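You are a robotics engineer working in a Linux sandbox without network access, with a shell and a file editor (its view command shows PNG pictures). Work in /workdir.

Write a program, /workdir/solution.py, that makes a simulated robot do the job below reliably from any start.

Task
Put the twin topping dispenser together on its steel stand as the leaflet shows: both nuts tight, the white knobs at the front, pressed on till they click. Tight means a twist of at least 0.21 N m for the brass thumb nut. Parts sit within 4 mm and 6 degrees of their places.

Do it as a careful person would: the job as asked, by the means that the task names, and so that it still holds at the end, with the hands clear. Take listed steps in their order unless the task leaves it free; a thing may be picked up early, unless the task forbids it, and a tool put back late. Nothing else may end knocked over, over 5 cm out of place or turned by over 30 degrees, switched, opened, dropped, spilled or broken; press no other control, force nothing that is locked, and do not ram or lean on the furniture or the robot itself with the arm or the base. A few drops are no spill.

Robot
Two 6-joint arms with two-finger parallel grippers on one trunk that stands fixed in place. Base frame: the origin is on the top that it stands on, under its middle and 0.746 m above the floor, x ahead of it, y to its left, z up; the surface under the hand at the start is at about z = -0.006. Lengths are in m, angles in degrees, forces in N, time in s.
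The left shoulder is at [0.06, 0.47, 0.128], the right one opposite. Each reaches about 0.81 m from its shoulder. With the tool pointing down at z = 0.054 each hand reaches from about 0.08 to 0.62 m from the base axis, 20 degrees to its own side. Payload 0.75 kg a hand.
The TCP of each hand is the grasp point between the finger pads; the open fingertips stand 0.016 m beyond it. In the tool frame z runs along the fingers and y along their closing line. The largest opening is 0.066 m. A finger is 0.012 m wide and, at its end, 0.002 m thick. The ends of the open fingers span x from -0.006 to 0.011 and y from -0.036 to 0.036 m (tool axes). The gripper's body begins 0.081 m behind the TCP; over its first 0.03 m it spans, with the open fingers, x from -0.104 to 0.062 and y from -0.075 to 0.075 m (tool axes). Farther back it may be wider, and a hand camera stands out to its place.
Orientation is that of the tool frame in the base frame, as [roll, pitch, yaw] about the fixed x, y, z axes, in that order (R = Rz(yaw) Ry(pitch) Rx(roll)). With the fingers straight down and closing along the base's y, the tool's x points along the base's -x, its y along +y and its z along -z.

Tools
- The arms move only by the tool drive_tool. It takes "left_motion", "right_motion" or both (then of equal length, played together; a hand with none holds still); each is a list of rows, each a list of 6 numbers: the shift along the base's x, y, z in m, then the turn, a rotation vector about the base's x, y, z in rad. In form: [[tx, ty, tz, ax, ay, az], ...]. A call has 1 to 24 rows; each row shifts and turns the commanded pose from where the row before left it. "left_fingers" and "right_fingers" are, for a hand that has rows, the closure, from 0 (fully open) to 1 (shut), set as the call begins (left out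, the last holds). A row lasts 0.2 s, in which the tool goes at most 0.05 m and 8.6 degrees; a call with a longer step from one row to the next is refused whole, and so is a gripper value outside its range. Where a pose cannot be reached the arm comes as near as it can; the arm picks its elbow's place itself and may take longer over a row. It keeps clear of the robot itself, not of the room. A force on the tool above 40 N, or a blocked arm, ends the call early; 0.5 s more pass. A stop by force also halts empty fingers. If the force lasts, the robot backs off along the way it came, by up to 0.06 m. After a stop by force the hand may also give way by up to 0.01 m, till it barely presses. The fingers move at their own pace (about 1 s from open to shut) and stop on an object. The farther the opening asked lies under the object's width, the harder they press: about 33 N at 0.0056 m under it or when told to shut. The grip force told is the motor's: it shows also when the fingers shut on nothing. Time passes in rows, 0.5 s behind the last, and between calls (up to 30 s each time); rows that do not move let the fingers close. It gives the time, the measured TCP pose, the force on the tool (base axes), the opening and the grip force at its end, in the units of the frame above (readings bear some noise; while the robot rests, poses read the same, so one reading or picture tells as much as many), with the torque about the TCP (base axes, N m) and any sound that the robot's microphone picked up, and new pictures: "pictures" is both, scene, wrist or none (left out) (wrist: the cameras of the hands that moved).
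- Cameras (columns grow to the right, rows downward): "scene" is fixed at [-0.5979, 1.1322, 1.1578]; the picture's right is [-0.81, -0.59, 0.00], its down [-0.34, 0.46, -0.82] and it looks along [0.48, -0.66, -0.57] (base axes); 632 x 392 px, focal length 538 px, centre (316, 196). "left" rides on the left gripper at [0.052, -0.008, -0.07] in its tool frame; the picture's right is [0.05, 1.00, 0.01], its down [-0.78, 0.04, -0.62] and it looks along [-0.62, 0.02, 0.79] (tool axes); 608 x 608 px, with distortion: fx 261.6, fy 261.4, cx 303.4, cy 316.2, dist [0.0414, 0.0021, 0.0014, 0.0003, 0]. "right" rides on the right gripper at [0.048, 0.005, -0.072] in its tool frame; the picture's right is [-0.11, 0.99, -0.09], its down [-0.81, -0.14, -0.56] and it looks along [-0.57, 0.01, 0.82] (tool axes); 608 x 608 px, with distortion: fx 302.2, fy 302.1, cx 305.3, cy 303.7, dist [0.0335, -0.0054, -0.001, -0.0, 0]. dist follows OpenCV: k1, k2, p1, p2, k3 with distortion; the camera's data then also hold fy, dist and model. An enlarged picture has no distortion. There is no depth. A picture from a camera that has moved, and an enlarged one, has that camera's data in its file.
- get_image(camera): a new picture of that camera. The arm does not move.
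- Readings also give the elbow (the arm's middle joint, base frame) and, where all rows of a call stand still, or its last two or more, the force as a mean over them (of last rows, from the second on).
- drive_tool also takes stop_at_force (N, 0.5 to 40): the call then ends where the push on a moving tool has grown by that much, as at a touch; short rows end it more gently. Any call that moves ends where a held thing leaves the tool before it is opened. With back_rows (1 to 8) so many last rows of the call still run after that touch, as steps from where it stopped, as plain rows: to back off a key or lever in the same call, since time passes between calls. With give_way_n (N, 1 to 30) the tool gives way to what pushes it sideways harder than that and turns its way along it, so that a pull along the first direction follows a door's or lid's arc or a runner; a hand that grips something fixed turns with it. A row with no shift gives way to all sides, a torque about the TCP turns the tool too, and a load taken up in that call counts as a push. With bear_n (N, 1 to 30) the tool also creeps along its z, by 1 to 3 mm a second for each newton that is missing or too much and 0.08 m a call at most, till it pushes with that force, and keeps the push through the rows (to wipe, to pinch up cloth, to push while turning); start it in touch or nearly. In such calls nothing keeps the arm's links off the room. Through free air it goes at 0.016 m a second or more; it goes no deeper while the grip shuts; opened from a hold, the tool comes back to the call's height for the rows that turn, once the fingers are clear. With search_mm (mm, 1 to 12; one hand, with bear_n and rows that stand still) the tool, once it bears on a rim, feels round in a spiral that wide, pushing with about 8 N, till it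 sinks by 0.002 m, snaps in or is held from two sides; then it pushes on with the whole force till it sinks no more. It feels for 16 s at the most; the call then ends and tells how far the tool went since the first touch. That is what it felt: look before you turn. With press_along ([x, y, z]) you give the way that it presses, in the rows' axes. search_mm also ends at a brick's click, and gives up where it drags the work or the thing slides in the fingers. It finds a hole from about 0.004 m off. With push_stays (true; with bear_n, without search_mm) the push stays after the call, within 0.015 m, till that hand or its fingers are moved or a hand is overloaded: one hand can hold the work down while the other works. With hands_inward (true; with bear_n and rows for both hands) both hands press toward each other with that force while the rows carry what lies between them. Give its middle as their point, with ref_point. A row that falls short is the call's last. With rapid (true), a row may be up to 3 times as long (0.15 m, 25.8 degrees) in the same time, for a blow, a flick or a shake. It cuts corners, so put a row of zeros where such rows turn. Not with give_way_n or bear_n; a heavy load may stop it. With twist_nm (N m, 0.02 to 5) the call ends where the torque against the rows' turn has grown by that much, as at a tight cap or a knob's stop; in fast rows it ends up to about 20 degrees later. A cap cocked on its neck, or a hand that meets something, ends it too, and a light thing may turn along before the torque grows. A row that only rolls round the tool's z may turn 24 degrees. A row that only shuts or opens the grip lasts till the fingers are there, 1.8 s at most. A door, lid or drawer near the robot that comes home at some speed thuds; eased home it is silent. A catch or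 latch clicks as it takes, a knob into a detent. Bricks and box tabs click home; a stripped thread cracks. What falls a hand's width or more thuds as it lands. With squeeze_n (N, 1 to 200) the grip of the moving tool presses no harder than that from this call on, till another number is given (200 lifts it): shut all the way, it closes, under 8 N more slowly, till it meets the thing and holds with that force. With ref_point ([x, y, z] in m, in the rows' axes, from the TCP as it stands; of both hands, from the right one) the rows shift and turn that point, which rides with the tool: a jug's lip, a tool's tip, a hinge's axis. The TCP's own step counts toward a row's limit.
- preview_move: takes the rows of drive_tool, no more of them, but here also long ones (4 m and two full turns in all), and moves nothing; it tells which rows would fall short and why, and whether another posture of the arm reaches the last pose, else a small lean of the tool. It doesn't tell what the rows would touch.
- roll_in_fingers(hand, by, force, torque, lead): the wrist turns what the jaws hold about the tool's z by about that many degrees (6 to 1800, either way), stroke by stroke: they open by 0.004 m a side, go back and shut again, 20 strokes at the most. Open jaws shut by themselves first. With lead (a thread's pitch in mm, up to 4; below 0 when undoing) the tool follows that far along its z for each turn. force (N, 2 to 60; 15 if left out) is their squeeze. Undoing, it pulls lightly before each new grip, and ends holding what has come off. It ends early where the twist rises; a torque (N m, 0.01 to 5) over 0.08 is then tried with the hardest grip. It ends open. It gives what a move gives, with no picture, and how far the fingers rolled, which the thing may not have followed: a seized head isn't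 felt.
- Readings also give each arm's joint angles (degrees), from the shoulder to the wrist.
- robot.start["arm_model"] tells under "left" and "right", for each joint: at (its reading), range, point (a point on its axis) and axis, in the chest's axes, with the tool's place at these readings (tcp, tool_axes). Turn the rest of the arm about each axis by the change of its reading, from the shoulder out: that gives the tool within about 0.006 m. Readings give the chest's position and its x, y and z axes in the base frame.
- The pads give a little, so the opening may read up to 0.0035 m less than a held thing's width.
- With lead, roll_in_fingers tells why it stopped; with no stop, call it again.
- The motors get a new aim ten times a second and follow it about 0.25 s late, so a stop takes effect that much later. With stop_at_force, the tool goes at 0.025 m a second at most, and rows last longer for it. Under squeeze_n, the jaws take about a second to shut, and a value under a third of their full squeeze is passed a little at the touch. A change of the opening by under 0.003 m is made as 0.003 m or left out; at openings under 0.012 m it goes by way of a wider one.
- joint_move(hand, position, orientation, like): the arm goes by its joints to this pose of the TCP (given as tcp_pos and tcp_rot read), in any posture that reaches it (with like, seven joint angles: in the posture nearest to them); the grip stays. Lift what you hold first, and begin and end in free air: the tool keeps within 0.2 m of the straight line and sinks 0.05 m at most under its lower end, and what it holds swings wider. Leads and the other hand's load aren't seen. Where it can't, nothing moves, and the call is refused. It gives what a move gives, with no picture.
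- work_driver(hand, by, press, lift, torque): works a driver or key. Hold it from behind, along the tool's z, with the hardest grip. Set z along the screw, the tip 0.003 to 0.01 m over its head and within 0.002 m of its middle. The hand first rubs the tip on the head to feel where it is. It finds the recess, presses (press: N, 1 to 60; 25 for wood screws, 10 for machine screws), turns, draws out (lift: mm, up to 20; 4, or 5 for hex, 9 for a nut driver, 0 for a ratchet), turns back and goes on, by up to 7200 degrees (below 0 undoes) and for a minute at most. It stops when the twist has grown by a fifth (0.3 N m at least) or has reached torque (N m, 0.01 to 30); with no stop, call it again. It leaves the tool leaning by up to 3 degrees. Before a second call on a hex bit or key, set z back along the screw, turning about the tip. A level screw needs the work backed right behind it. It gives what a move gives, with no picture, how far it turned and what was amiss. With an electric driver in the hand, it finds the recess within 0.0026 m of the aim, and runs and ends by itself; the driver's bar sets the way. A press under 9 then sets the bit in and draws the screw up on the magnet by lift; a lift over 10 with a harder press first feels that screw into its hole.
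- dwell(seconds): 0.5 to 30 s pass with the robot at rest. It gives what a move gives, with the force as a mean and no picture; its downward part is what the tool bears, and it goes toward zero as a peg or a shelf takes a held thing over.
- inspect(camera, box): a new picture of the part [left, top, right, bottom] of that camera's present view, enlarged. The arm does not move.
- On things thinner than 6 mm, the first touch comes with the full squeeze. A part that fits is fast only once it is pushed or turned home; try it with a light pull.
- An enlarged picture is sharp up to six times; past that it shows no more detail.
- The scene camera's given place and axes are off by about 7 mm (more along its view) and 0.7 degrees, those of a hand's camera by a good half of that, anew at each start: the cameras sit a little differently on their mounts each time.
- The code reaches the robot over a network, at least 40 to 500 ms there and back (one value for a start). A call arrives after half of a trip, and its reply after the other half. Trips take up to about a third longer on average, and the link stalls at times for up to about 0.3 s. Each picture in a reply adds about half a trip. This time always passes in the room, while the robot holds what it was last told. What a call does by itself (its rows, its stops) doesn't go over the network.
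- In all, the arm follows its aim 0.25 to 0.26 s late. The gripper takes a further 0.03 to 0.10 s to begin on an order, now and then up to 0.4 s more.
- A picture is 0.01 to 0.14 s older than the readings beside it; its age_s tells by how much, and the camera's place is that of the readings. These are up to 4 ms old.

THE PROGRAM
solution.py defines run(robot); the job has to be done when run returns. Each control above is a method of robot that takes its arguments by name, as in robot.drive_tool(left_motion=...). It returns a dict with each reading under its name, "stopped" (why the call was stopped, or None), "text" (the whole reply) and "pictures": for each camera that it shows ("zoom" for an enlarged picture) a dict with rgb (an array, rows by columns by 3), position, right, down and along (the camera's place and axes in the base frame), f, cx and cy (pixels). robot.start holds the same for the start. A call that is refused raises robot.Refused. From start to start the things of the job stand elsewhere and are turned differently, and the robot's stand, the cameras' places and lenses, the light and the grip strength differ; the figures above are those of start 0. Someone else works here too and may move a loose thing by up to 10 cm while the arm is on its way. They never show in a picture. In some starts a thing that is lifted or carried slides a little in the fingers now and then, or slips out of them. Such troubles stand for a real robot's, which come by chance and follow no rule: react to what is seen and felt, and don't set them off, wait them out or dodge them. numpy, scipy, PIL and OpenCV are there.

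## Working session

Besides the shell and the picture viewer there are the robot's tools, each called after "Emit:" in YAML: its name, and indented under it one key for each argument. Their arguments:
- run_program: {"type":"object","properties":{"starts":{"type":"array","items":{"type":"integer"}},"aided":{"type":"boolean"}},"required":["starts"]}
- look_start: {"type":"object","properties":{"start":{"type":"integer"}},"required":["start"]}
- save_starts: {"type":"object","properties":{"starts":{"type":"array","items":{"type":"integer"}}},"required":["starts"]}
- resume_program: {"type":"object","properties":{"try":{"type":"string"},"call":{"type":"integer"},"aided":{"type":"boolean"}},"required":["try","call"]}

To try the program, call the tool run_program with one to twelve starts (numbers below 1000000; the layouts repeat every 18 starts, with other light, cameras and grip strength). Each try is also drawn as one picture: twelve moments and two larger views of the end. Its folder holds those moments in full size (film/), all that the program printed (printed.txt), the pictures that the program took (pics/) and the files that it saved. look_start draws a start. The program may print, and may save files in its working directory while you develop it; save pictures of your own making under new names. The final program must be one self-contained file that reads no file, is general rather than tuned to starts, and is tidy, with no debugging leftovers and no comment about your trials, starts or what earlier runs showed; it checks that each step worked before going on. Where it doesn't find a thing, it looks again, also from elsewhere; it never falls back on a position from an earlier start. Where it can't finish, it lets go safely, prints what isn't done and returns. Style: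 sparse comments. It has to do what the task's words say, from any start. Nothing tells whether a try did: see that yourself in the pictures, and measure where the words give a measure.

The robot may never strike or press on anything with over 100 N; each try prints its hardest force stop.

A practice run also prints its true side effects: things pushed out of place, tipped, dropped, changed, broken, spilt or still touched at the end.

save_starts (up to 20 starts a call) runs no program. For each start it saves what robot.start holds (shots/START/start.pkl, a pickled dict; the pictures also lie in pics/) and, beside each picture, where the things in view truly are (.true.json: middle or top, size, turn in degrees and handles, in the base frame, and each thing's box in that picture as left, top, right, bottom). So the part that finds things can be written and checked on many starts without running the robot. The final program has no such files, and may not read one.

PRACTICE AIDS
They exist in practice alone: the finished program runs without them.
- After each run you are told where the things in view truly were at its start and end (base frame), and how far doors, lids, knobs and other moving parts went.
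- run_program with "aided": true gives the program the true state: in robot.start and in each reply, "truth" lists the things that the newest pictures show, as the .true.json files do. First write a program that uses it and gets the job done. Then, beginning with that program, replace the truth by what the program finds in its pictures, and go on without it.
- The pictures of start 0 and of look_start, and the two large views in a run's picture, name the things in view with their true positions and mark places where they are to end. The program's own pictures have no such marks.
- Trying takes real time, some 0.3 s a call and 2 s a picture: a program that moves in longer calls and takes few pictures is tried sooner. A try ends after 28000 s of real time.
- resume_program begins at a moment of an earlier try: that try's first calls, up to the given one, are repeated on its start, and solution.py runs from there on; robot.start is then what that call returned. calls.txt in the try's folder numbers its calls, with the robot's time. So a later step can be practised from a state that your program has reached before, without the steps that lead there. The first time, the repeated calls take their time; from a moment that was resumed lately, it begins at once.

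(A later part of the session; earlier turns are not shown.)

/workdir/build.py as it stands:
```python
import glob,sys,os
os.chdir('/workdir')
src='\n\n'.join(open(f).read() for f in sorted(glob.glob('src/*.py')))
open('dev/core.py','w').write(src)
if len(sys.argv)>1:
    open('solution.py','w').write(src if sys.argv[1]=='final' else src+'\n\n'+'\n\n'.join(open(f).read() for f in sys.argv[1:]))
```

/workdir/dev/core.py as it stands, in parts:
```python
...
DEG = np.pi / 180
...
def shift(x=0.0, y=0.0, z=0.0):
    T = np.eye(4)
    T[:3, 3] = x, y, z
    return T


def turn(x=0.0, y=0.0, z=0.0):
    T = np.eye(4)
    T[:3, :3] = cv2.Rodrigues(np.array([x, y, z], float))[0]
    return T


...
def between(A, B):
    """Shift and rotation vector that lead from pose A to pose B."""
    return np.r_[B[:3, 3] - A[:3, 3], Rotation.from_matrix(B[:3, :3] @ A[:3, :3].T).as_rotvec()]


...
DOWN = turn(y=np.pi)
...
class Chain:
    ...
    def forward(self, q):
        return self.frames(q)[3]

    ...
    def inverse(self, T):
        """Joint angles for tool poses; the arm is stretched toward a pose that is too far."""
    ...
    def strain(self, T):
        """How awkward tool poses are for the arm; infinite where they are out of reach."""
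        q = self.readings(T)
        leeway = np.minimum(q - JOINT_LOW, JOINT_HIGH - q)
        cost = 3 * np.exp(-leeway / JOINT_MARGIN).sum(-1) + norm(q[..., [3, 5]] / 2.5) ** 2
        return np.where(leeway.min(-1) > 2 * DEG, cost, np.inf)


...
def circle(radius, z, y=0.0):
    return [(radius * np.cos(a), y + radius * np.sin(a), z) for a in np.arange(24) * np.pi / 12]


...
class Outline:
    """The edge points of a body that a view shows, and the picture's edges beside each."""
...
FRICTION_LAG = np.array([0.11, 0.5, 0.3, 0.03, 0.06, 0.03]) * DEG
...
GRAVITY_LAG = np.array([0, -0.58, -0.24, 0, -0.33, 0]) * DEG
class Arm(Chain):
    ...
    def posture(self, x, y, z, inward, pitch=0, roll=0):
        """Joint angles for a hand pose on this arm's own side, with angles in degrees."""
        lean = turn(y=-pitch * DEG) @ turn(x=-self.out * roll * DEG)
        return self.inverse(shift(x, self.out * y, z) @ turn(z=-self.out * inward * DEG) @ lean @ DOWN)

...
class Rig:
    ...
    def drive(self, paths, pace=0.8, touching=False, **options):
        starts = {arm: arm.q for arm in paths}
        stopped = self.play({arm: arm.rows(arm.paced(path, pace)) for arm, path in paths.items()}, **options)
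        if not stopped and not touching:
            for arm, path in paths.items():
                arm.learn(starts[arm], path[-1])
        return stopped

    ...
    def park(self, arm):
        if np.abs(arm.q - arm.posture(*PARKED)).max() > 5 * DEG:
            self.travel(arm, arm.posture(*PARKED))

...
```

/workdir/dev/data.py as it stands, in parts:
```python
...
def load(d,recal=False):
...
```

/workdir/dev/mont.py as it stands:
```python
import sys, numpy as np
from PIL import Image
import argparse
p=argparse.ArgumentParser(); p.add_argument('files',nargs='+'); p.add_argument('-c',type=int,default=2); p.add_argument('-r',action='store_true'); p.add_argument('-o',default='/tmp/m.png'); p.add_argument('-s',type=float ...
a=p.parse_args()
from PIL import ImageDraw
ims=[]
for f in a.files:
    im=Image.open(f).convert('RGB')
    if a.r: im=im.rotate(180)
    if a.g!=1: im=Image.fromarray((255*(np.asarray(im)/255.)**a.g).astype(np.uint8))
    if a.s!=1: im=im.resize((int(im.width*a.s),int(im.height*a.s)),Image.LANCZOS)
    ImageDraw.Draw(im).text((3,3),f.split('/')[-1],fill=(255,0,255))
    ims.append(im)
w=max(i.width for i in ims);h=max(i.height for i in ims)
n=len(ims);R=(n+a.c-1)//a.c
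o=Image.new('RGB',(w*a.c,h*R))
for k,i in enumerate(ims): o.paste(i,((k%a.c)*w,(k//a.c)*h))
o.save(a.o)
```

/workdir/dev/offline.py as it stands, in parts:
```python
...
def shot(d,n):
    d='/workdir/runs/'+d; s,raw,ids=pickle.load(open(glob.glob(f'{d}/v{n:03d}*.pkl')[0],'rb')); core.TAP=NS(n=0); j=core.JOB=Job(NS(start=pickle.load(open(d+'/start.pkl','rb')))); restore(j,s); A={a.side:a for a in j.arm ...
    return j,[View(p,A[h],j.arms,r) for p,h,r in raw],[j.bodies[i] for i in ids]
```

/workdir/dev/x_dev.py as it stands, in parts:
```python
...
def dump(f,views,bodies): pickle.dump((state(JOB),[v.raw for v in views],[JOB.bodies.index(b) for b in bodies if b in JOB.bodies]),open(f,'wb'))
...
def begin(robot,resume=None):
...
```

```bash
cd /workdir; cat src/32_parts.py src/35_robot.py src/40_fit.py
```

```text
# ---------------------------------------------------------------- the dispenser's parts, in mm
# In a part's frame x runs from front to back, y along the bridge and z up.

ALONG_X = turn(y=np.pi / 2)
POST_Y, POST_TOP, STUD_TOP, WINDOW_Y = 125, 105, 125, 50


def wall(*rings):
    """A closed wall from its outer bottom, outer top, inner top and inner bottom ring."""
    rings = np.array(rings, float)
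    return [Solid(rings[:, i - 1], rings[:, i]) for i in range(rings.shape[1])]


def bar(length, y, z, radius):
    """A bar along x with rounded edges."""
    ends = (rounded(np.ptp(z) / 2, np.ptp(span(y)) / 2, end, radius) for end in span(length))
    return Solid(*ends).moved(shift(0, np.mean(span(y)) * MM, np.mean(z) * MM) @ ALONG_X)


def stand_solids():
    across = turn(z=np.pi / 2)
    plate = [bar(56.3, 139.4, (0, 13.5), 3.1), bar(136.3, 59.4, (0, 13.5), 3.1).moved(across)]
    ribs = paired(bar(69.7, (29.5, 33.3), (11, 17), 0.9).moved(across), bar(23.6, (86.5, 90.5), (11, 17), 0.9))
    post = [rod(7, (13, 103.4), POST_Y), Solid(circle(7, 103.4, POST_Y), circle(5.8, POST_TOP, POST_Y))]
    stud = [rod(3.95, (POST_TOP, 124), POST_Y), Solid(circle(3.95, 124, POST_Y), circle(2.9, STUD_TOP, POST_Y))]
    return plate + ribs + paired(*post, *stud), []


def dish_solids():
    floor = Solid(rounded(24, 81.6, 0, 5.5), rounded(24, 81.6, 2.8, 5.5))
    return [floor] + wall(rounded(26.2, 83.8, 0, 7.5), rounded(28, 85.2, 20, 7.5),
                          rounded(25.8, 83, 20, 5.5), rounded(24, 81.6, 0, 5.5)), []


def bridge_solids():
    z = (0.15, 7.85)
    holes = [hole(4.6, end, facing, y) for y in (-POST_Y, POST_Y) for end, facing in zip(z, (-1, 1))]
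    return [box(15.6, 31.4, z)] + paired(box((15.6, 27.9), 139.7, z), box(15.6, (68.6, 139.7), z)), holes


def nut_solids():
    solids = [rod(14.8, (4, 15.2)), Solid(circle(14.8, 15.2), circle(14, 16)), rod(9, (0, 4))]
    return solids, [hole(4.3, 16, 1), hole(4.3, 0, -1)]


def notched_tube(z, beside_notch):
    return paired(box(23, (25, 28), z), box((20, 23), (6.8, 25), z), box((20, 23), (-25, -6.8), z),
                  box((20, 23), 6.8, beside_notch))


def chute_solids():
    floor = paired(box(20, (15, 25), (24, 27)), box((12, 20), 15, (24, 27)))
    spout = paired(box(15, (15, 18), (0, 24)), box((12, 15), 15, (0, 24)))
    return notched_tube((24, 54), (24, 46.5)) + floor + spout, []


def wheel_solids():
    paddles = [box(1, 22.5, 18).moved(turn(z=k * np.pi / 3)) for k in range(3)]
    shaft = [rod(6, (-44.5, 26)), Solid(circle(4.6, -46), circle(6, -44.5)), rod(9.9, 18)]
    return [s.moved(ALONG_X) for s in shaft + paddles], []


def hopper_solids():
    tabs = paired(box(20, (28.5, 31.5), (0, 18)), box((23.5, 26.5), (11, 25), (0, 18)),
                  box((23.5, 26.5), (-25, -11), (0, 18)))
    funnel = wall(rectangle(23, 28, 36), rectangle(48, 28, 66), rectangle(45, 25, 66), rectangle(20, 25, 36))
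    top = paired(box(48, (25, 28), (66, 125)), box((45, 48), 25, (66, 125)))
    return notched_tube((10, 36), (15.5, 36)) + tabs + funnel + top, []


def knob_solids():
    solids = [rod(17.2, (-11, 13)), Solid(circle(15.2, -13), circle(17.2, -11))]
    return [s.moved(ALONG_X) for s in solids], [hole(7.75, 13, 1, T=ALONG_X)]


def lid_solids():
    return [box(43.7, 23.7, (0, 8)), box(49, 29, (8, 12)), box(18.5, 6, (12, 28))], []


def leaflet_solids():
    return [Solid(rectangle(94, 205, 0), rectangle((55, 58), 205, 259))], []


SOLIDS = {"stand": stand_solids, "dish": dish_solids, "bridge": bridge_solids, "nut": nut_solids,
          "chute": chute_solids, "wheel": wheel_solids, "hopper": hopper_solids, "knob": knob_solids,
          "lid": lid_solids, "leaflet": leaflet_solids}
ROUND_ABOUT = {"nut": (0, 0, 1), "knob": (1, 0, 0)}


@functools.lru_cache(maxsize=64)
def shape_of(kind, scale):
    return Shape(*SOLIDS[kind](), scale)
FINGER = Shape([Solid(rectangle((-3, 6.3), (0, 2), 16), rectangle((-18, 26), (1, 19), -39)),
                Solid(rectangle((-18, 28), (1, 21), -39), rectangle((-21, 31), (1.5, 24), -48)),
                box((-21, 30), (1.5, 25), (-82, -48))])
PALM = Shape([box((-24, 28), 76, (-114, -80)), box((25, 66), 18, (-102, -76)), box(24, 28, (-215, -114)),
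              box((-106, -20), 36, (-148, -100))])
LINK = Shape([box(28, 32, (-30, 325))])
FOOT = Shape([box((-200, 105), 108, (-10, 20)), rod(75, (20, 170))])
POLE = Shape([rod(54, (-10, 40)), Solid(circle(48, 40), circle(38, 92)),
              Solid(rectangle((-25, 22), 22, 92), rectangle((-330, -130), 30, 800))])


def robot_bodies(arm, joints, width):
    """Shapes and poses of the fingers, the palm, the forearm and the upper arm."""
    upper, fore, _, tool = (arm.foot @ T for T in arm.frames(joints + arm.offsets))
    return hand_bodies(tool, width) + [(LINK, fore), (LINK, upper)]


def hand_bodies(tool, width):
    return [(FINGER, tool @ shift(y=width / 2)), (FINGER, tool @ np.diag([1, -1, 1, 1]) @ shift(y=width / 2)), (PALM, tool)]


def robot_mask(view):
    """Where the camera's own fingers fill its picture."""
    mask = np.zeros(view.rgb.shape[:2], np.uint8)
    for shape, pose in hand_bodies(view.tools[view.arm], view.widths[view.arm])[:2]:
        points = apply(pose, shape.points)
        pixels = view.project(points[(points - view.eye) @ view.pose[:3, 2] > 0.01])
        cv2.fillConvexPoly(mask, cv2.convexHull(pixels.astype(np.int32)), 1)
    grow = 2 * int(0.014 * view.focal[0]) + 1
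    return cv2.dilate(mask, np.ones((grow, grow), np.uint8))
# ---------------------------------------------------------------- fitting shapes to edges

class Body:
    """A shape with a pose: in the base frame or, while an arm or another body holds it, in that one's frame."""

    def __init__(self, kind, shape, pose):
        self.kind, self.shape, self.pose = kind, shape, pose
        self.holder, self.agreement = None, 0.0

    @property
    def placed(self):
        return self.holder.placed @ self.pose if self.holder else self.pose

    def frame(self, view):
        return self.holder.pose_in(view) if self.holder else np.eye(4)

    def pose_in(self, view):
        return self.frame(view) @ self.pose

    def hand_to(self, holder):
        self.pose, self.holder = inv(holder.placed) @ self.placed if holder else self.placed, holder

    def stack(self):
        """This body and those that it rests on."""
        return [self] + (self.holder.stack() if isinstance(self.holder, Body) else [])


def hidden(eye, points, blockers):
    """Which points lie behind one of the (shape, pose) pairs."""
    out = np.zeros(len(points), bool)
    rays = points - eye
    for shape, pose in blockers:
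        middle = apply(pose, shape.middle) - eye
        nearest = np.clip(rays @ middle / np.sum(rays * rays, 1), 0, 1)[:, None] * rays
        near = np.flatnonzero(~out & (norm(nearest - middle) < shape.radius))
        if len(near):
            back = inv(pose)
            out[near] = shape.hides(apply(back, eye), apply(back, points[near])).any(1)
    return out


class Outline:
    """The edge points of a body that a view shows, and the picture's edges beside each."""

    def __init__(self, view, body, others=(), gap=3.5):
        self.view, self.body = view, body
        shape, pose = body.shape, body.pose_in(view)
        eye = apply(inv(pose), view.eye)
        index = shape.facing(eye)
        points = apply(pose, shape.points[index])
        pixels = view.project(points)
        along = view.project(apply(pose, shape.points[index] + shape.tangents[index] * 1e-4)) - pixels
        run = np.cumsum(norm(along) * shape.lengths[index] / 1e-4) // gap
        keep = np.flatnonzero((np.diff(run, prepend=-1) > 0) & view.shows(pixels, 5))
        if len(keep):
            keep = keep[sample(view.fingers, pixels[None, keep])[0] == 0]
            keep = keep[~shape.hides(eye, shape.points[index[keep]]).any(1)]
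            blockers = [(b.shape, b.pose_in(view)) for b in others if b is not body] + view.links
            keep = keep[~hidden(view.eye, points[keep], blockers)]
        self.index, self.pixels, self.along = index[keep], pixels[keep], unit(along[keep])
        self.across = self.along[:, ::-1] * [1, -1]
        self.pixel_size = view.pixel_size(apply(pose, shape.middle))

    def __len__(self):
        return len(self.index)

    def search(self, reach):
        """Finds the edges within so many pixels: their offsets across the outline, and their clearness from 0 to 1."""
        steps = np.arange(-reach - 2, reach + 3)
        spots = (self.pixels[:, None, None] + self.along[:, None, None] * np.arange(-2.4, 3, 1.6)[:, None, None]
                 + self.across[:, None, None] * steps[:, None])
        strips = sample(self.view.tones, spots.reshape(len(self), -1, 2)).reshape(len(self), 4, -1, 3).mean(1)
        slope = norm(strips[:, 2:] - strips[:, :-2])
        before, here, after = slope[:, :-2], slope[:, 1:-1], slope[:, 2:]
        strongest = cv2.dilate(slope, np.ones((1, 7)))[:, 1:-1]
        peak = (here > before) & (here >= after) & (here > 0.3 * strongest)
        strength = np.maximum(here - self.view.grain, 0) * peak
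        self.clearness = strength / (strength + 2 * self.view.grain + 4)
        self.offsets = steps[2:-2] + np.clip(vertex_offset(before, here, after), -0.5, 0.5)
        return self

    def points(self):
        return apply(self.body.pose_in(self.view), self.body.shape.points[self.index])

    def misses(self, tolerance):
        """Each point's distance to its likeliest edge, in pixels, and that edge's weight."""
        moved = np.sum((self.view.project(self.points()) - self.pixels) * self.across, 1)
        gaps = self.offsets - moved[:, None]
        likely = self.clearness * np.exp(-0.5 * (gaps / tolerance) ** 2)
        best = np.arange(len(self)), likely.argmax(1)
        return gaps[best], likely[best]

    def gradients(self):
        points = self.points()
        moved = self.view.project(points[:, None] + np.eye(3) * 1e-5) - self.view.project(points)[:, None]
        return np.sum(moved * self.across[:, None], 2) / 1e-5


VIEW_SPREAD = np.repeat([0.7 * MM, 0.12 * DEG], 3)
LYING = np.array([20 * MM, 20 * MM, 0.7 * MM, 0.05 * DEG, 0.05 * DEG, 20 * DEG])


def fit(spreads, views, others=(), start=3 * MM, end=0.3 * MM, steady=True):
    """Moves bodies till their outlines lie on the pictures' edges.

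    Each body is tied to its present pose by its spread, given in the base frame. Unless the views are steady they are
    corrected as well, which makes the bodies' poses exact relative to each other.
    """
    bodies = list(spreads)
    stations = {}
    for view in views:
        stations.setdefault(view.joints[view.arm].round(3).tobytes(), []).append(view)
    stiffness = np.concatenate(list(spreads.values()) + [VIEW_SPREAD * (1e-3 if steady else 1)] * len(stations)) ** -2
    state = np.zeros(len(stiffness))
    for tolerance in np.geomspace(start, end, int(np.log2(start / end) * 1.3) + 2):
        outlines = []
        for (j, station), body in itertools.product(enumerate(stations.values(), len(bodies)), bodies):
            stack = [b for b in body.stack() if b in spreads]
            columns = np.concatenate([6 * i + np.arange(6) for i in [j, *map(bodies.index, stack)]])
            for outline in filter(None, (Outline(view, body, others) for view in station)):
                width = np.clip(tolerance / outline.pixel_size, 0.8, 16)
                outlines.append((outline.search(int(3 * width) + 2), width, stack, columns))
        for _ in range(4):
            normal, pull = np.diag(stiffness), -stiffness * state
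            for outline, width, stack, columns in outlines:
                view, points, slope = outline.view, outline.points(), outline.gradients()
                miss, weight = outline.misses(width)
                pivots = [view.eye] + [b.pose_in(view)[:3, 3] for b in stack]
                effect = np.hstack([np.c_[slope, np.cross(points - pivot, slope)] for pivot in pivots])
                effect[:, :6] *= -1
                weighted = effect.T * weight / (1.5 * width) ** 2
                normal[np.ix_(columns, columns)] += weighted @ effect
                pull[columns] += weighted @ miss
            steps = np.linalg.solve(normal, pull)
            state += steps
            steps = steps.reshape(-1, 6)
            for body, step in zip(bodies, steps):
                pose = body.pose_in(views[-1])
                axis = pose[:3, :3] @ ROUND_ABOUT.get(body.kind, (0, 0, 0))
                step[3:] -= axis * (axis @ step[3:])
                body.pose = inv(body.frame(views[-1])) @ stepped(pose, step)
            for station, step in zip(stations.values(), steps[len(bodies):]):
                for view in station:
                    view.pose = stepped(view.pose, step)


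def agreement(body, views, others=(), tolerance=0.6 * MM):
    """How much of a body's outline lies on edges of the pictures, from 0 to 1."""
    weights = [np.zeros(15)]
    for outline in filter(None, (Outline(view, body, others) for view in views)):
        width = np.clip(tolerance / outline.pixel_size, 0.9, 4)
        weights.append(outline.search(int(3 * width)).misses(width)[1])
    return np.concatenate(weights).mean()


def best_views(body, views, others, count):
    shown = np.array([len(Outline(view, body, others)) for view in views])
    return [views[i] for i in np.argsort(-shown)[:count] if shown[i] > 0.25 * shown.max()]
```

```bash
cd /workdir; cat src/10_geom.py
```

```text
"""Assembles the twin topping dispenser: dish, bridge, nuts, chutes, wheels, hoppers, knobs, lids."""
import collections
import copy
import functools
import itertools

import cv2
import numpy as np
from scipy.sparse import csr_matrix
from scipy.sparse.csgraph import dijkstra
from scipy.spatial import ConvexHull
from scipy.spatial.transform import Rotation

MM = 1e-3
DEG = np.pi / 180


class Failed(Exception):
    """A step did not work."""


class Lost(Failed):
    """A body is not where it was thought to be."""

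    def __init__(self, body, how):
        super().__init__(f"a {body.kind} {how}")
        self.body = body


# ---------------------------------------------------------------- poses

def shift(x=0.0, y=0.0, z=0.0):
    T = np.eye(4)
    T[:3, 3] = x, y, z
    return T


def turn(x=0.0, y=0.0, z=0.0):
    T = np.eye(4)
    T[:3, :3] = cv2.Rodrigues(np.array([x, y, z], float))[0]
    return T


def inv(T):
    out = np.eye(4)
    out[:3, :3] = T[:3, :3].T
    out[:3, 3] = -T[:3, 3] @ T[:3, :3]
    return out


def apply(T, points):
    return np.asarray(points) @ T[:3, :3].T + T[:3, 3]


def between(A, B):
    """Shift and rotation vector that lead from pose A to pose B."""
    return np.r_[B[:3, 3] - A[:3, 3], Rotation.from_matrix(B[:3, :3] @ A[:3, :3].T).as_rotvec()]


def stepped(T, step):
    out = turn(*step[3:6]) @ T
    out[:3, 3] = T[:3, 3] + step[:3]
    return out


def apart(A, B):
    step = between(A, B)
    return norm(step[:3]), norm(step[3:])


def heading(T):
    return np.arctan2(T[1, 0], T[0, 0])


def direction(bearing, rise):
    return np.array([np.cos(bearing) * np.cos(rise), np.sin(bearing) * np.cos(rise), np.sin(rise)])


def norm(v):
    return np.sqrt(np.sum(np.square(v), axis=-1))


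def unit(v):
    return v / np.maximum(norm(v), 1e-12)[..., None]


UP = np.array([0.0, 0.0, 1.0])
DOWN = turn(y=np.pi)


# ---------------------------------------------------------------- arm model

UPPER_ARM = np.array([0.0595, 0.0, 0.3])
FOREARM = 0.3
WRIST_TO_TCP = 0.1997
JOINT_LOW = np.array([-168, -98, 20, -168, 12, -168]) * DEG
JOINT_HIGH = np.array([168, 67, 170, 168, 122, 168]) * DEG
JOINT_MARGIN = np.array([6, 6, 16, 6, 7, 6]) * DEG
# spread of the joint offsets, of the camera's pose on its bracket and of the pose of the arm's foot
ERROR_SPREAD = np.r_[np.array([0.7, 0.7, 0.7, 2, 2, 4]) * DEG, np.repeat([4 * MM, 0.3 * DEG, 2 * MM, 0.2 * DEG], 3)]


def read_pose(reply, side):
    T = shift(*reply[side + "_tcp_pos"])
    T[:3, :3] = Rotation.from_euler("xyz", reply[side + "_tcp_rot"], degrees=True).as_matrix()
    return T


def camera_pose(picture):
    T = shift(*picture["position"])
    u, _, v = np.linalg.svd(np.array([picture["right"], picture["down"], picture["along"]]).T)
    T[:3, :3] = u @ v
    return T


class Chain:
    """Kinematics of one arm, with the errors of its joint readings and of its camera's place."""

    def __init__(self, side, start):
        self.side = side
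        model = start["arm_model"][side]
        self.shoulder = np.add(model["point"][1], start["chest position"])
        self.out = np.sign(self.shoulder[1])
        mirrored = np.sign(model["axis"][0][2])
        self.signs = np.array([mirrored, 1, 1, mirrored, 1, mirrored])
        self.bracket = inv(read_pose(start, side)) @ camera_pose(start["pictures"][side])
        self.set_errors(np.zeros(18))

    def set_errors(self, errors):
        self.errors, self.offsets = errors, errors[:6]
        self.mount = stepped(self.bracket, errors[6:12])
        self.foot = stepped(shift(*self.shoulder), errors[12:]) @ shift(*-self.shoulder)

    def actual(self, q):
        """Where the tool truly is at these joint readings."""
        return self.foot @ self.forward(q + self.offsets)

    def readings(self, T):
        """The joint readings at which the tool truly has this pose."""
        return self.inverse(inv(self.foot) @ T) - self.offsets

    def frames(self, q):
        upper = shift(*self.shoulder) @ turn(z=q[0]) @ turn(y=q[1])
        fore = upper @ shift(*UPPER_ARM) @ turn(y=q[2])
        wrist = fore @ shift(z=FOREARM) @ turn(z=q[3])
        return upper, fore, wrist, wrist @ turn(y=q[4]) @ turn(z=q[5]) @ shift(z=WRIST_TO_TCP)

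    def forward(self, q):
        return self.frames(q)[3]

    def jacobian(self, q, point):
        upper, fore, wrist, tool = (T[:3] for T in self.frames(q))
        axes = np.array([[0, 0, 1], upper[:, 1], fore[:, 1], fore[:, 2], wrist[:, 1], tool[:, 2]])
        pivots = np.array([upper[:, 3]] * 2 + [fore[:, 3]] + [wrist[:, 3]] * 3)
        return np.r_[np.cross(axes, point - pivots).T, axes.T]

    def inverse(self, T):
        """Joint angles for tool poses; the arm is stretched toward a pose that is too far."""
        w = T[..., :3, 3] - T[..., :3, 2] * WRIST_TO_TCP - self.shoulder
        length, kink = norm(UPPER_ARM), np.arctan2(UPPER_ARM[0], UPPER_ARM[2])
        bend = np.arccos(np.clip((norm(w) ** 2 - length ** 2 - FOREARM ** 2) / (2 * length * FOREARM), -1, 1))
        q0 = np.arctan2(w[..., 1], w[..., 0])
        q1 = (np.arctan2(norm(w[..., :2]), w[..., 2]) - kink
              - np.arctan2(FOREARM * np.sin(bend), length + FOREARM * np.cos(bend)))
        level = (T[..., 0, :3] + 1j * T[..., 1, :3]) * np.exp(-1j * q0)[..., None]
        pitched = (T[..., 2, :3] + 1j * level.real) * np.exp(-1j * (q1 + bend + kink))[..., None]
        x, y, z = pitched.imag, level.imag, pitched.real
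        return np.stack([q0, q1, bend + kink, np.arctan2(y[..., 2], x[..., 2]),
                         np.arccos(np.clip(z[..., 2], -1, 1)), np.arctan2(z[..., 1], -z[..., 0])], -1)

    def strain(self, T):
        """How awkward tool poses are for the arm; infinite where they are out of reach."""
        q = self.readings(T)
        leeway = np.minimum(q - JOINT_LOW, JOINT_HIGH - q)
        cost = 3 * np.exp(-leeway / JOINT_MARGIN).sum(-1) + norm(q[..., [3, 5]] / 2.5) ** 2
        return np.where(leeway.min(-1) > 2 * DEG, cost, np.inf)
```

```bash
cd /workdir/runs; tail -n +2 031_start6/log.txt | grep -v "^ " | cut -c1-200 | tail -50; echo; grep -n "== wheel" -A45 031_start3/log.txt | cut -c1-200
```

```text
92 at [1.3 -1.1 34.1 | -0.2 -0.1 -0.0] 33.5 34.7
101 trim 7 [-0.0 -0.4 -0.3] [-0.3 0.3 -0.6 | 0.5 -0.3 -0.1]
106 measure [-0.3 0.1 -0.2 | -0.2 -0.0 -0.0] [-0.4 -0.0 -0.0 | -0.0 -0.0 -0.0] [0.77, 0.77, 0.77, 0.68, 0.64, 0.71]
106 at [0.6 -0.9 11.4 | 0.0 0.0 -0.1] 11.4 11.5
111 measure [-0.1 -0.0 0.0 | 0.3 0.1 -0.0] [-0.1 0.0 -0.0 | 0.0 0.0 -0.0] [0.78, 0.77, 0.77, 0.63, 0.56, 0.74]
111 at [0.0 0.0 -0.1 | -0.1 0.1 0.1] -0.287 0.121
115 seated [0.2 -0.0 -0.4 | -0.1 0.1 -0.0] 0.738
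115 checkpoint 283 s cpu 46 MB 478
115 == nut -1 right 0 lean 0 0.0286 [50.0, 33.0, 62.0, 2.0, 86.0, 5.0]
118 look [-0.1 -0.2 0.6 | 0.0 0.0 -0.0] 0.562
123 width 0.0269 0.0286 [-0.8 -0.8 -1.2 | -0.1 0.1 0.2]
134 measure [0.3 0.1 -0.6 | -0.2 0.0 0.0] [0.4 -0.0 -0.0 | 0.0 0.0 -0.3] [0.64, 0.72, 0.62, 0.62, 0.6, 0.62]
134 at [0.4 1.3 15.0 | -0.1 0.2 0.6] 14.9 15.1
138 trim 2 [0.3 0.3 -0.1] [0.4 0.1 -0.2 | -0.2 0.0 -0.2]
141 measure [-0.3 0.0 -0.0 | 0.1 0.1 0.0] [-0.1 0.2 -0.0 | 0.0 -0.0 -0.0] [0.68, 0.61, 0.55, 0.61]
141 at [-0.2 -0.4 1.5 | -0.4 0.4 -0.2] 1.35 1.73
142 stroke 0 [0.2 0.8 27.5] 158 0.0273
145 stroke 1 [-1.7 -4.1 23.8] 157 0.0273
148 stroke 2 [-1.2 -2.1 24.1] 157 0.028
152 stroke 3 [-1.0 -1.9 20.0] 158 0.0273
155 stroke 4 [-1.0 -1.8 16.6] 157 0.0273
158 stroke 5 [-0.8 -1.1 19.1] 157 0.0273
161 stroke 6 [-1.0 -1.5 17.4] 157 0.0273
163 stroke 7 [-0.9 -1.5 17.0] 157 0.0273
165   > drive_tool stopped in row 22 (right hand): the torque grew by the amount asked; the commanded pose is now the measured one
165 stroke 8 [1.5 -2.8 16.5] 94.5 0.0276
167   > drive_tool stopped in row 13 (right hand): the torque grew by the amount asked; the commanded pose is now the measured one
167 tight -36.5 [0.13, -0.31, 0.03]
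171 seated [-0.1 -0.7 -0.4 | -0.2 0.4 0.0] 0.594
171 checkpoint 465 s cpu 54 MB 478
171 == nut 1 left 0 lean 1.21e-06 0.0286 [-47.0, 16.0, 90.0, 1.0, 75.0, 7.0]
174 look [-0.1 0.1 0.3 | 0.0 0.0 0.0] 0.651
181 width 0.0276 0.0286 [2.4 -1.2 5.3 | -0.7 -0.7 -0.0]
191 measure [2.2 2.2 -0.5 | 0.5 0.0 -0.0] [0.0 -0.4 -0.0 | -0.0 -0.0 -0.0] [0.61, 0.59, 0.69, 0.52, 0.48, 0.74]
191 at [2.1 3.0 14.9 | 0.7 0.0 0.1] 14.6 15.1
197 trim 4 [0.2 0.0 -0.0] [-0.1 -0.2 -2.2 | 0.2 0.2 -0.1]
200 measure [0.4 -0.4 -0.2 | -0.6 -0.6 0.0] [-0.2 -0.3 -0.0 | -0.0 -0.0 0.1] [0.54, 0.72, 0.38, 0.73]
200 at [0.6 0.4 -0.8 | -0.3 -0.4 -0.2] -0.901 -0.617
201 stroke 0 [0.9 -0.3 30.4] 158 0.0273
204 stroke 1 [8.4 -1.7 27.3] 157 0.0255
207 stroke 2 [2.1 1.1 25.6] 157 0.0273
210   > drive_tool stopped in row 10 (left hand): the torque grew by the amount asked; the commanded pose is now the measured one
210 stroke 3 [-7.1 -3.3 18.1] -66.5 0.022
211 LOST a nut fell off its stud
225 again 4 []
225 checkpoint 606 s cpu 58 MB 478
225 ERROR Traceback (most recent call last):
ValueError: min() iterable argument is empty

225 checkpoint 606 s cpu 58 MB 478

95:299 == wheel 1 left 0 lean 10 0.0262 [-47.0, 17.0, 78.0, -4.0, 67.0, -38.0]
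96-303 look [-0.6 0.0 0.5 | -0.0 0.0 0.0] 0.643
97-308 width 0.0258 0.0262 [-0.2 0.1 -0.5 | 0.0 0.0 -0.1]
98-318 measure [0.4 0.5 0.6 | 0.4 -0.1 -0.4] [-0.4 0.4 0.1 | -0.1 0.1 0.2] [0.62, 0.63, 0.64, 0.64, 0.63, 0.63]
99-318 at [0.4 -0.4 36.4 | 1.0 -0.4 -0.6] 35.9 37
100-328 trim 8 [-0.1 -0.5 0.2] [-0.4 0.8 3.2 | -0.4 0.3 0.3]
101-332 measure [0.1 -0.1 -0.1 | 0.2 -0.1 -0.1] [0.9 -0.4 -0.1 | 0.1 -0.1 0.2] [0.6, 0.65, 0.62, 0.63]
102-332 at [0.8 -0.1 19.0 | 0.5 0.6 -0.0] 18.5 19.4
103-336 measure [2.8 1.9 0.3 | 4.9 -8.2 2.4] [0.5 0.2 0.3 | 0.1 0.5 -0.2] [0.64, 0.63, 0.58, 0.65]
104-336 at [-1.6 -2.2 13.4 | 3.7 -10.0 1.8] 7.38 19.4
105-340 measure [1.5 1.9 0.4 | 3.7 -5.0 2.7] [0.8 -0.4 0.5 | -0.1 0.1 -0.4] [0.59, 0.66, 0.26, 0.41]
106-340 at [1.1 -3.4 14.2 | 2.3 -6.6 2.7] 10.3 18.1
107-344 measure [1.1 0.9 0.3 | 2.5 -3.6 1.7] [-0.3 -0.3 0.1 | -0.0 0.1 0.2] [0.6, 0.65, 0.25, 0.45]
108-344 at [1.8 -5.9 14.8 | 0.6 -4.9 1.5] 12.4 17.3
109-348 measure [0.2 0.2 -0.3 | 0.1 -0.3 0.2] [-0.3 -0.2 0.3 | 0.0 0.1 0.1] [0.58, 0.66, 0.26, 0.43]
110-348 at [3.5 -3.9 15.7 | -2.4 -2.0 0.4] 13.8 17.6
111-352 measure [-0.0 -0.2 0.2 | -0.1 -0.3 0.1] [-0.1 -0.1 0.1 | 0.0 0.1 -0.1] [0.6, 0.65, 0.26, 0.42]
112-352 at [3.4 -4.4 15.8 | -2.9 -1.7 0.5] 13.9 17.8
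113-356 measure [-0.0 0.0 -0.0 | 0.2 -0.1 0.1] [-0.0 -0.1 0.0 | 0.0 0.1 0.1] [0.58, 0.64, 0.25, 0.44]
114-356 at [3.4 -4.8 15.9 | -3.2 -1.5 0.2] 13.9 17.8
115-360 measure [0.1 0.1 0.1 | -0.1 -0.2 0.0] [-0.1 -0.1 0.1 | 0.1 0.1 -0.0] [0.6, 0.65, 0.25, 0.43]
116-360 at [3.6 -5.2 15.8 | -3.7 -1.5 0.3] 13.6 18
117-362 ERROR Traceback (most recent call last):
118-  File "solution.py", line 1857, in run
119-    job.assemble(); log('DONE')
120-    ~~~~~~~~~~~~^^
121-  File "solution.py", line 1774, in assemble
122-    self.install(kinds[0])
123-    ~~~~~~~~~~~~^^^^^^^^^^
124-  File "solution.py", line 1754, in install
125-    self.lower_in(body, side, arm, pose)
126-    ~~~~~~~~~~~~~^^^^^^^^^^^^^^^^^^^^^^^
127-  File "solution.py", line 1630, in lower_in
128-    raise Failed(f"a {kind} does not go into its seat")
129-<run_path>.Failed: a wheel does not go into its seat
130-
131-362 checkpoint 997 s cpu 66 MB 497
```

```bash
cd /workdir/runs; sed -n 176,182p 031_start6/calls.txt | cut -c1-300; python3 ../dev/mont.py 031_start3/v332_measure.jpg 031_start3/v336_measure.jpg -c 1 -s 0.8; ls 031_start5 | head -30
```

```text
176 405.5 s drive_tool
177 406.5 s drive_tool
178 407.8 s drive_tool
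179 408.8 s drive_tool
180 409.8 s drive_tool
181 412.2 s drive_tool
182 414.6 s drive_tool
c113.pkl
c139.pkl
c165.pkl
c191.pkl
c214.pkl
c240.pkl
c266.pkl
c35.pkl
c61.pkl
c87.pkl
calls.txt
film
film.png
log.pkl
log.txt
pics
printed.txt
solution.py
start.pkl
v038_look.jpg
v038_look.pkl
v061_again.jpg
v061_again.pkl
v064_look.jpg
v064_look.pkl
v087_again.jpg
v087_again.pkl
v090_look.jpg
v090_look.pkl
v113_again.jpg
```

View /tmp/m.png

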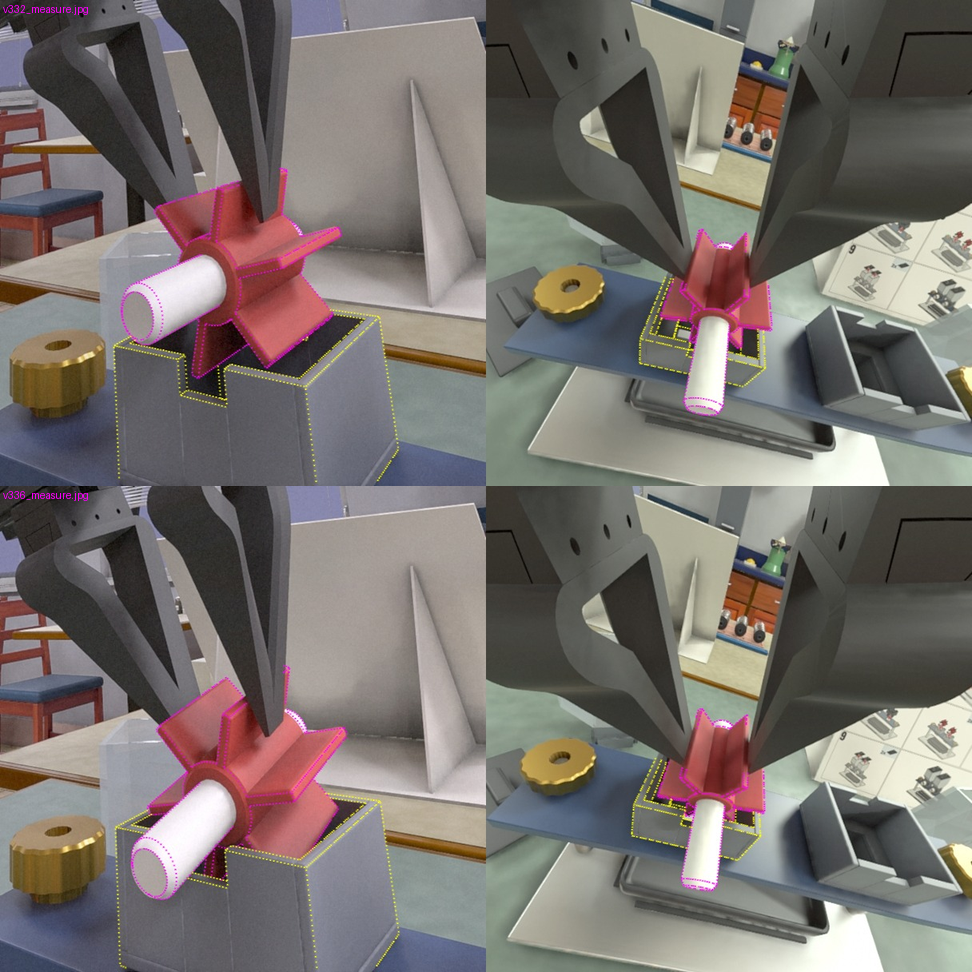

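```bash
cd /workdir; cat dev/offline.py; cat > /tmp/a.py <<'E'
import sys; sys.path.insert(0,'/workdir/dev')
from offline import *
ims=[]
for n in (332,336):
    job,views,bodies=shot('031_start3',n)
    v=views[0]; im=(255*(v.rgb[...,::-1]/255.)**.6).astype(np.uint8); im=cv2.resize(im,None,fx=3,fy=3,interpolation=cv2.INTER_CUBIC)
    for j,b in enumerate(bodies):
        for p in Outline(v,b,job.bodies,gap=5).pixels: cv2.circle(im,tuple(((p*3+1)*16).astype(int)),14,(0,255,255) if j else (255,255,0),-1,cv2.LINE_AA,4)
    h=im.shape[0]; im=im[::-1,::-1][int(h*.33):int(h*.72),int(h*.3):int(h*.85)]; ims.append(im); print(im.shape)
cv2.imwrite('/tmp/m.png',cv2.resize(np.hstack(ims),None,fx=.7,fy=.7,interpolation=cv2.INTER_AREA))
E
python3 /tmp/a.py
```

```text
import sys; sys.path.insert(0,'/workdir/dev')
from data import *; import core
exec(open('/workdir/dev/x_dev.py').read(),core.__dict__); from core import *
def job_of(d):
    rig,V=load(d); st=pickle.load(open(f'/workdir/runs/{d}/log.pkl','rb'))[0]; core.TAP=NS(n=0); j=core.JOB=Job(NS(start=st)); j.table=rig.table
    for a,b in zip(j.arms,rig.arms): a.set_errors(b.errors); a.q=a.posture(*PARKED)
    j.scale,F=pickle.load(open(f'/workdir/runs/{d}/found.pkl','rb')); j.bodies=[Body(k,shape_of(k,j.scale),p) for k,p in F]; j.built['stand',0]=j.bodies[0]
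    return j
def shot(d,n):
    d='/workdir/runs/'+d; s,raw,ids=pickle.load(open(glob.glob(f'{d}/v{n:03d}*.pkl')[0],'rb')); core.TAP=NS(n=0); j=core.JOB=Job(NS(start=pickle.load(open(d+'/start.pkl','rb')))); restore(j,s); A={a.side:a for a in j.arms}
    return j,[View(p,A[h],j.arms,r) for p,h,r in raw],[j.bodies[i] for i in ids]
(712, 1003, 3)
(712, 1003, 3)
```

View /tmp/m.png

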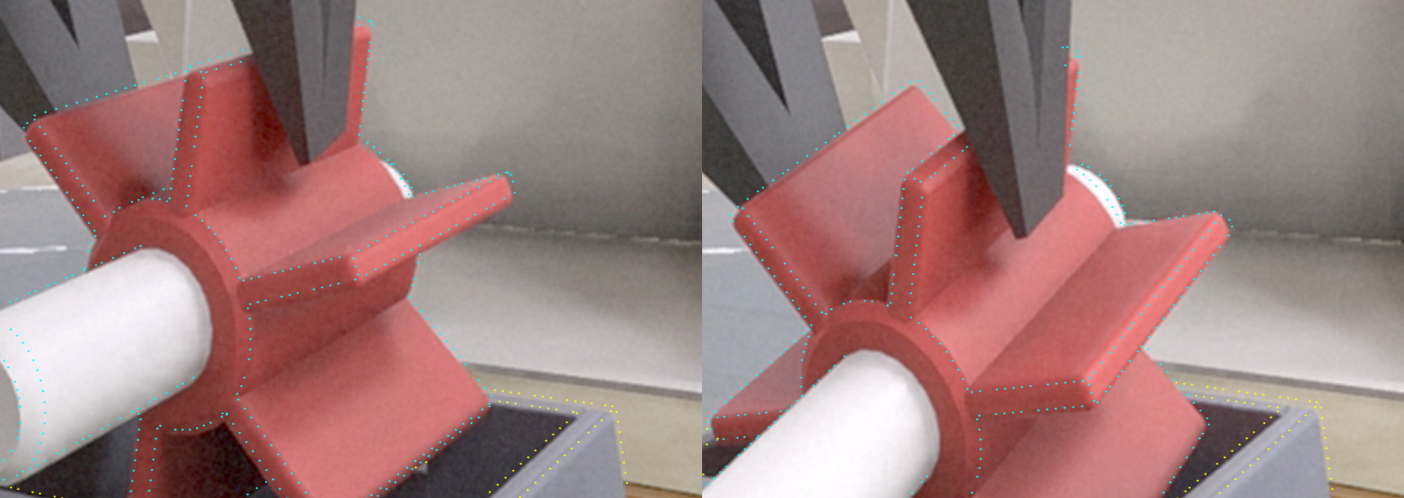

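```bash
cd /workdir/runs; ls 031_start5/film; python3 ../dev/mont.py 031_start5/film/$(ls 031_start5/film | sed -n 3p) 031_start4/film/$(ls 031_start4/film | sed -n 4p) -c 2 -s 1; python3 -c "
import pickle
for s in (0,1,3,4,5,6):
    st=pickle.load(open(f'031_start{s}/start.pkl','rb')); print(s,st['arm_model']['right']['point'][1],st['chest position'])"
```

```text
00_0s.png
01_25s.png
02_51s.png
03_103s.png
04_135s.png
05_170s.png
06_230s.png
07_292s.png
08_362s.png
09_449s.png
10_562s.png
11_676s.png
0 [0.06, -0.47, 0.0] [0.0001, -0.0001, 0.128]
1 [0.06, -0.47, 0.0] [-0.0002, -0.0, 0.1281]
3 [0.06, -0.47, 0.0] [0.0001, 0.0, 0.128]
4 [0.06, -0.47, 0.0] [0.0001, 0.0, 0.1279]
5 [0.06, -0.47, 0.0] [-0.0001, -0.0, 0.1282]
6 [0.06, -0.47, 0.0] [0.0001, 0.0, 0.128]
```

View /tmp/m.png

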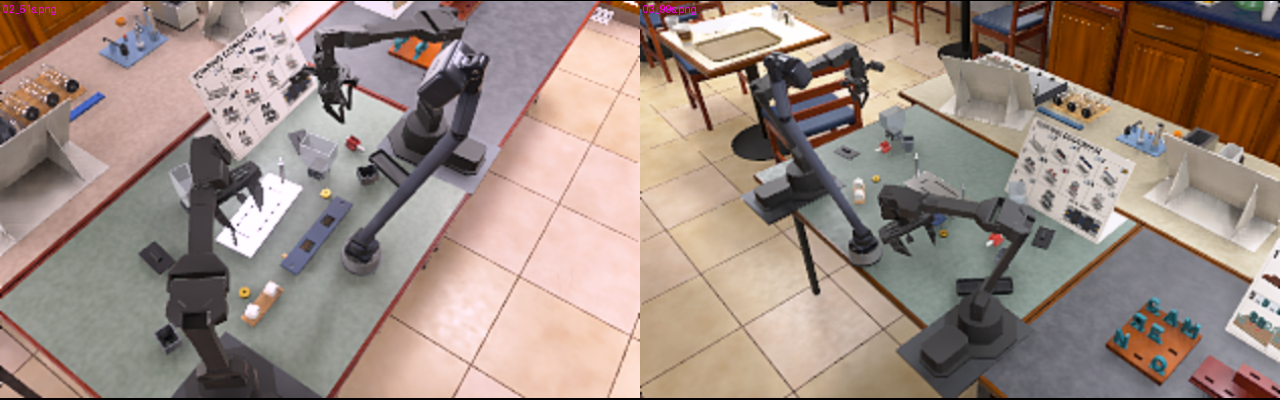

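```bash
cd /workdir; cat > dev/x_map.py <<'E'
def run(robot):
    job=begin(robot); rng=np.random.default_rng(1)
    for a in job.arms: job.park(a)
    which=int(abs(robot.start['pictures']['scene']['position'][0])*1e4)
    D=[]
    for k in range(90):
        paths={}
        for a in job.arms:
            while True:
                if k%3==0: q=a.posture(rng.uniform(.12,.36),rng.uniform(.16,.6),rng.uniform(.17,.3),rng.uniform(-30,120),rng.uniform(-20,20),rng.uniform(-20,20))
                else: q=a.q+rng.uniform(-1,1,6)*DEG*(2 if k%3==1 else .4)
                if a.strain(a.forward(q))<np.inf: break
            paths[a]=[q]
        q0={a:a.q for a in job.arms}
        for a in job.arms: a.lags=GRAVITY_LAG + np.outer([-1, 1], FRICTION_LAG)
        job.drive(paths,.8 if k%3==0 else .3)
        for a in job.arms: D.append((a.side,q0[a],paths[a][0],a.inverse(a.aim),a.q,a.force,job.reply['text']))
    pickle.dump(D,open('fric.pkl','wb'))
    for a in job.arms: job.park(a)
    a=job.arms[1]; R=[]; rng=np.random.default_rng(which)
    t=time.time()
    while len(R)<700 and time.time()-t<400:
        x,y=rng.uniform(-.02,.34),rng.uniform(-.6,.12)
        b=np.arctan2(y+.47,x-.06)
        T=shift(x,y,0.005)@turn(z=b)@turn(y=rng.uniform(-10,50)*DEG)@turn(x=rng.uniform(-25,25)*DEG)@turn(z=rng.uniform(-170,170)*DEG)@DOWN
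        U=shift(z=.15)@T
        if a.strain(T)==np.inf or a.strain(U)==np.inf: continue
        r=robot.preview_move(right_motion=[between(a.aim,U).tolist(),between(U,T).tolist()])
        if len(R)<2: print({k:v for k,v in r.items() if k!='pictures'})
        R.append((T,r['text']))
    pickle.dump(R,open('map.pkl','wb')); print(len(R))
E
python3 build.py dev/x_dev.py dev/x_map.py
```

```text
(no output)
```

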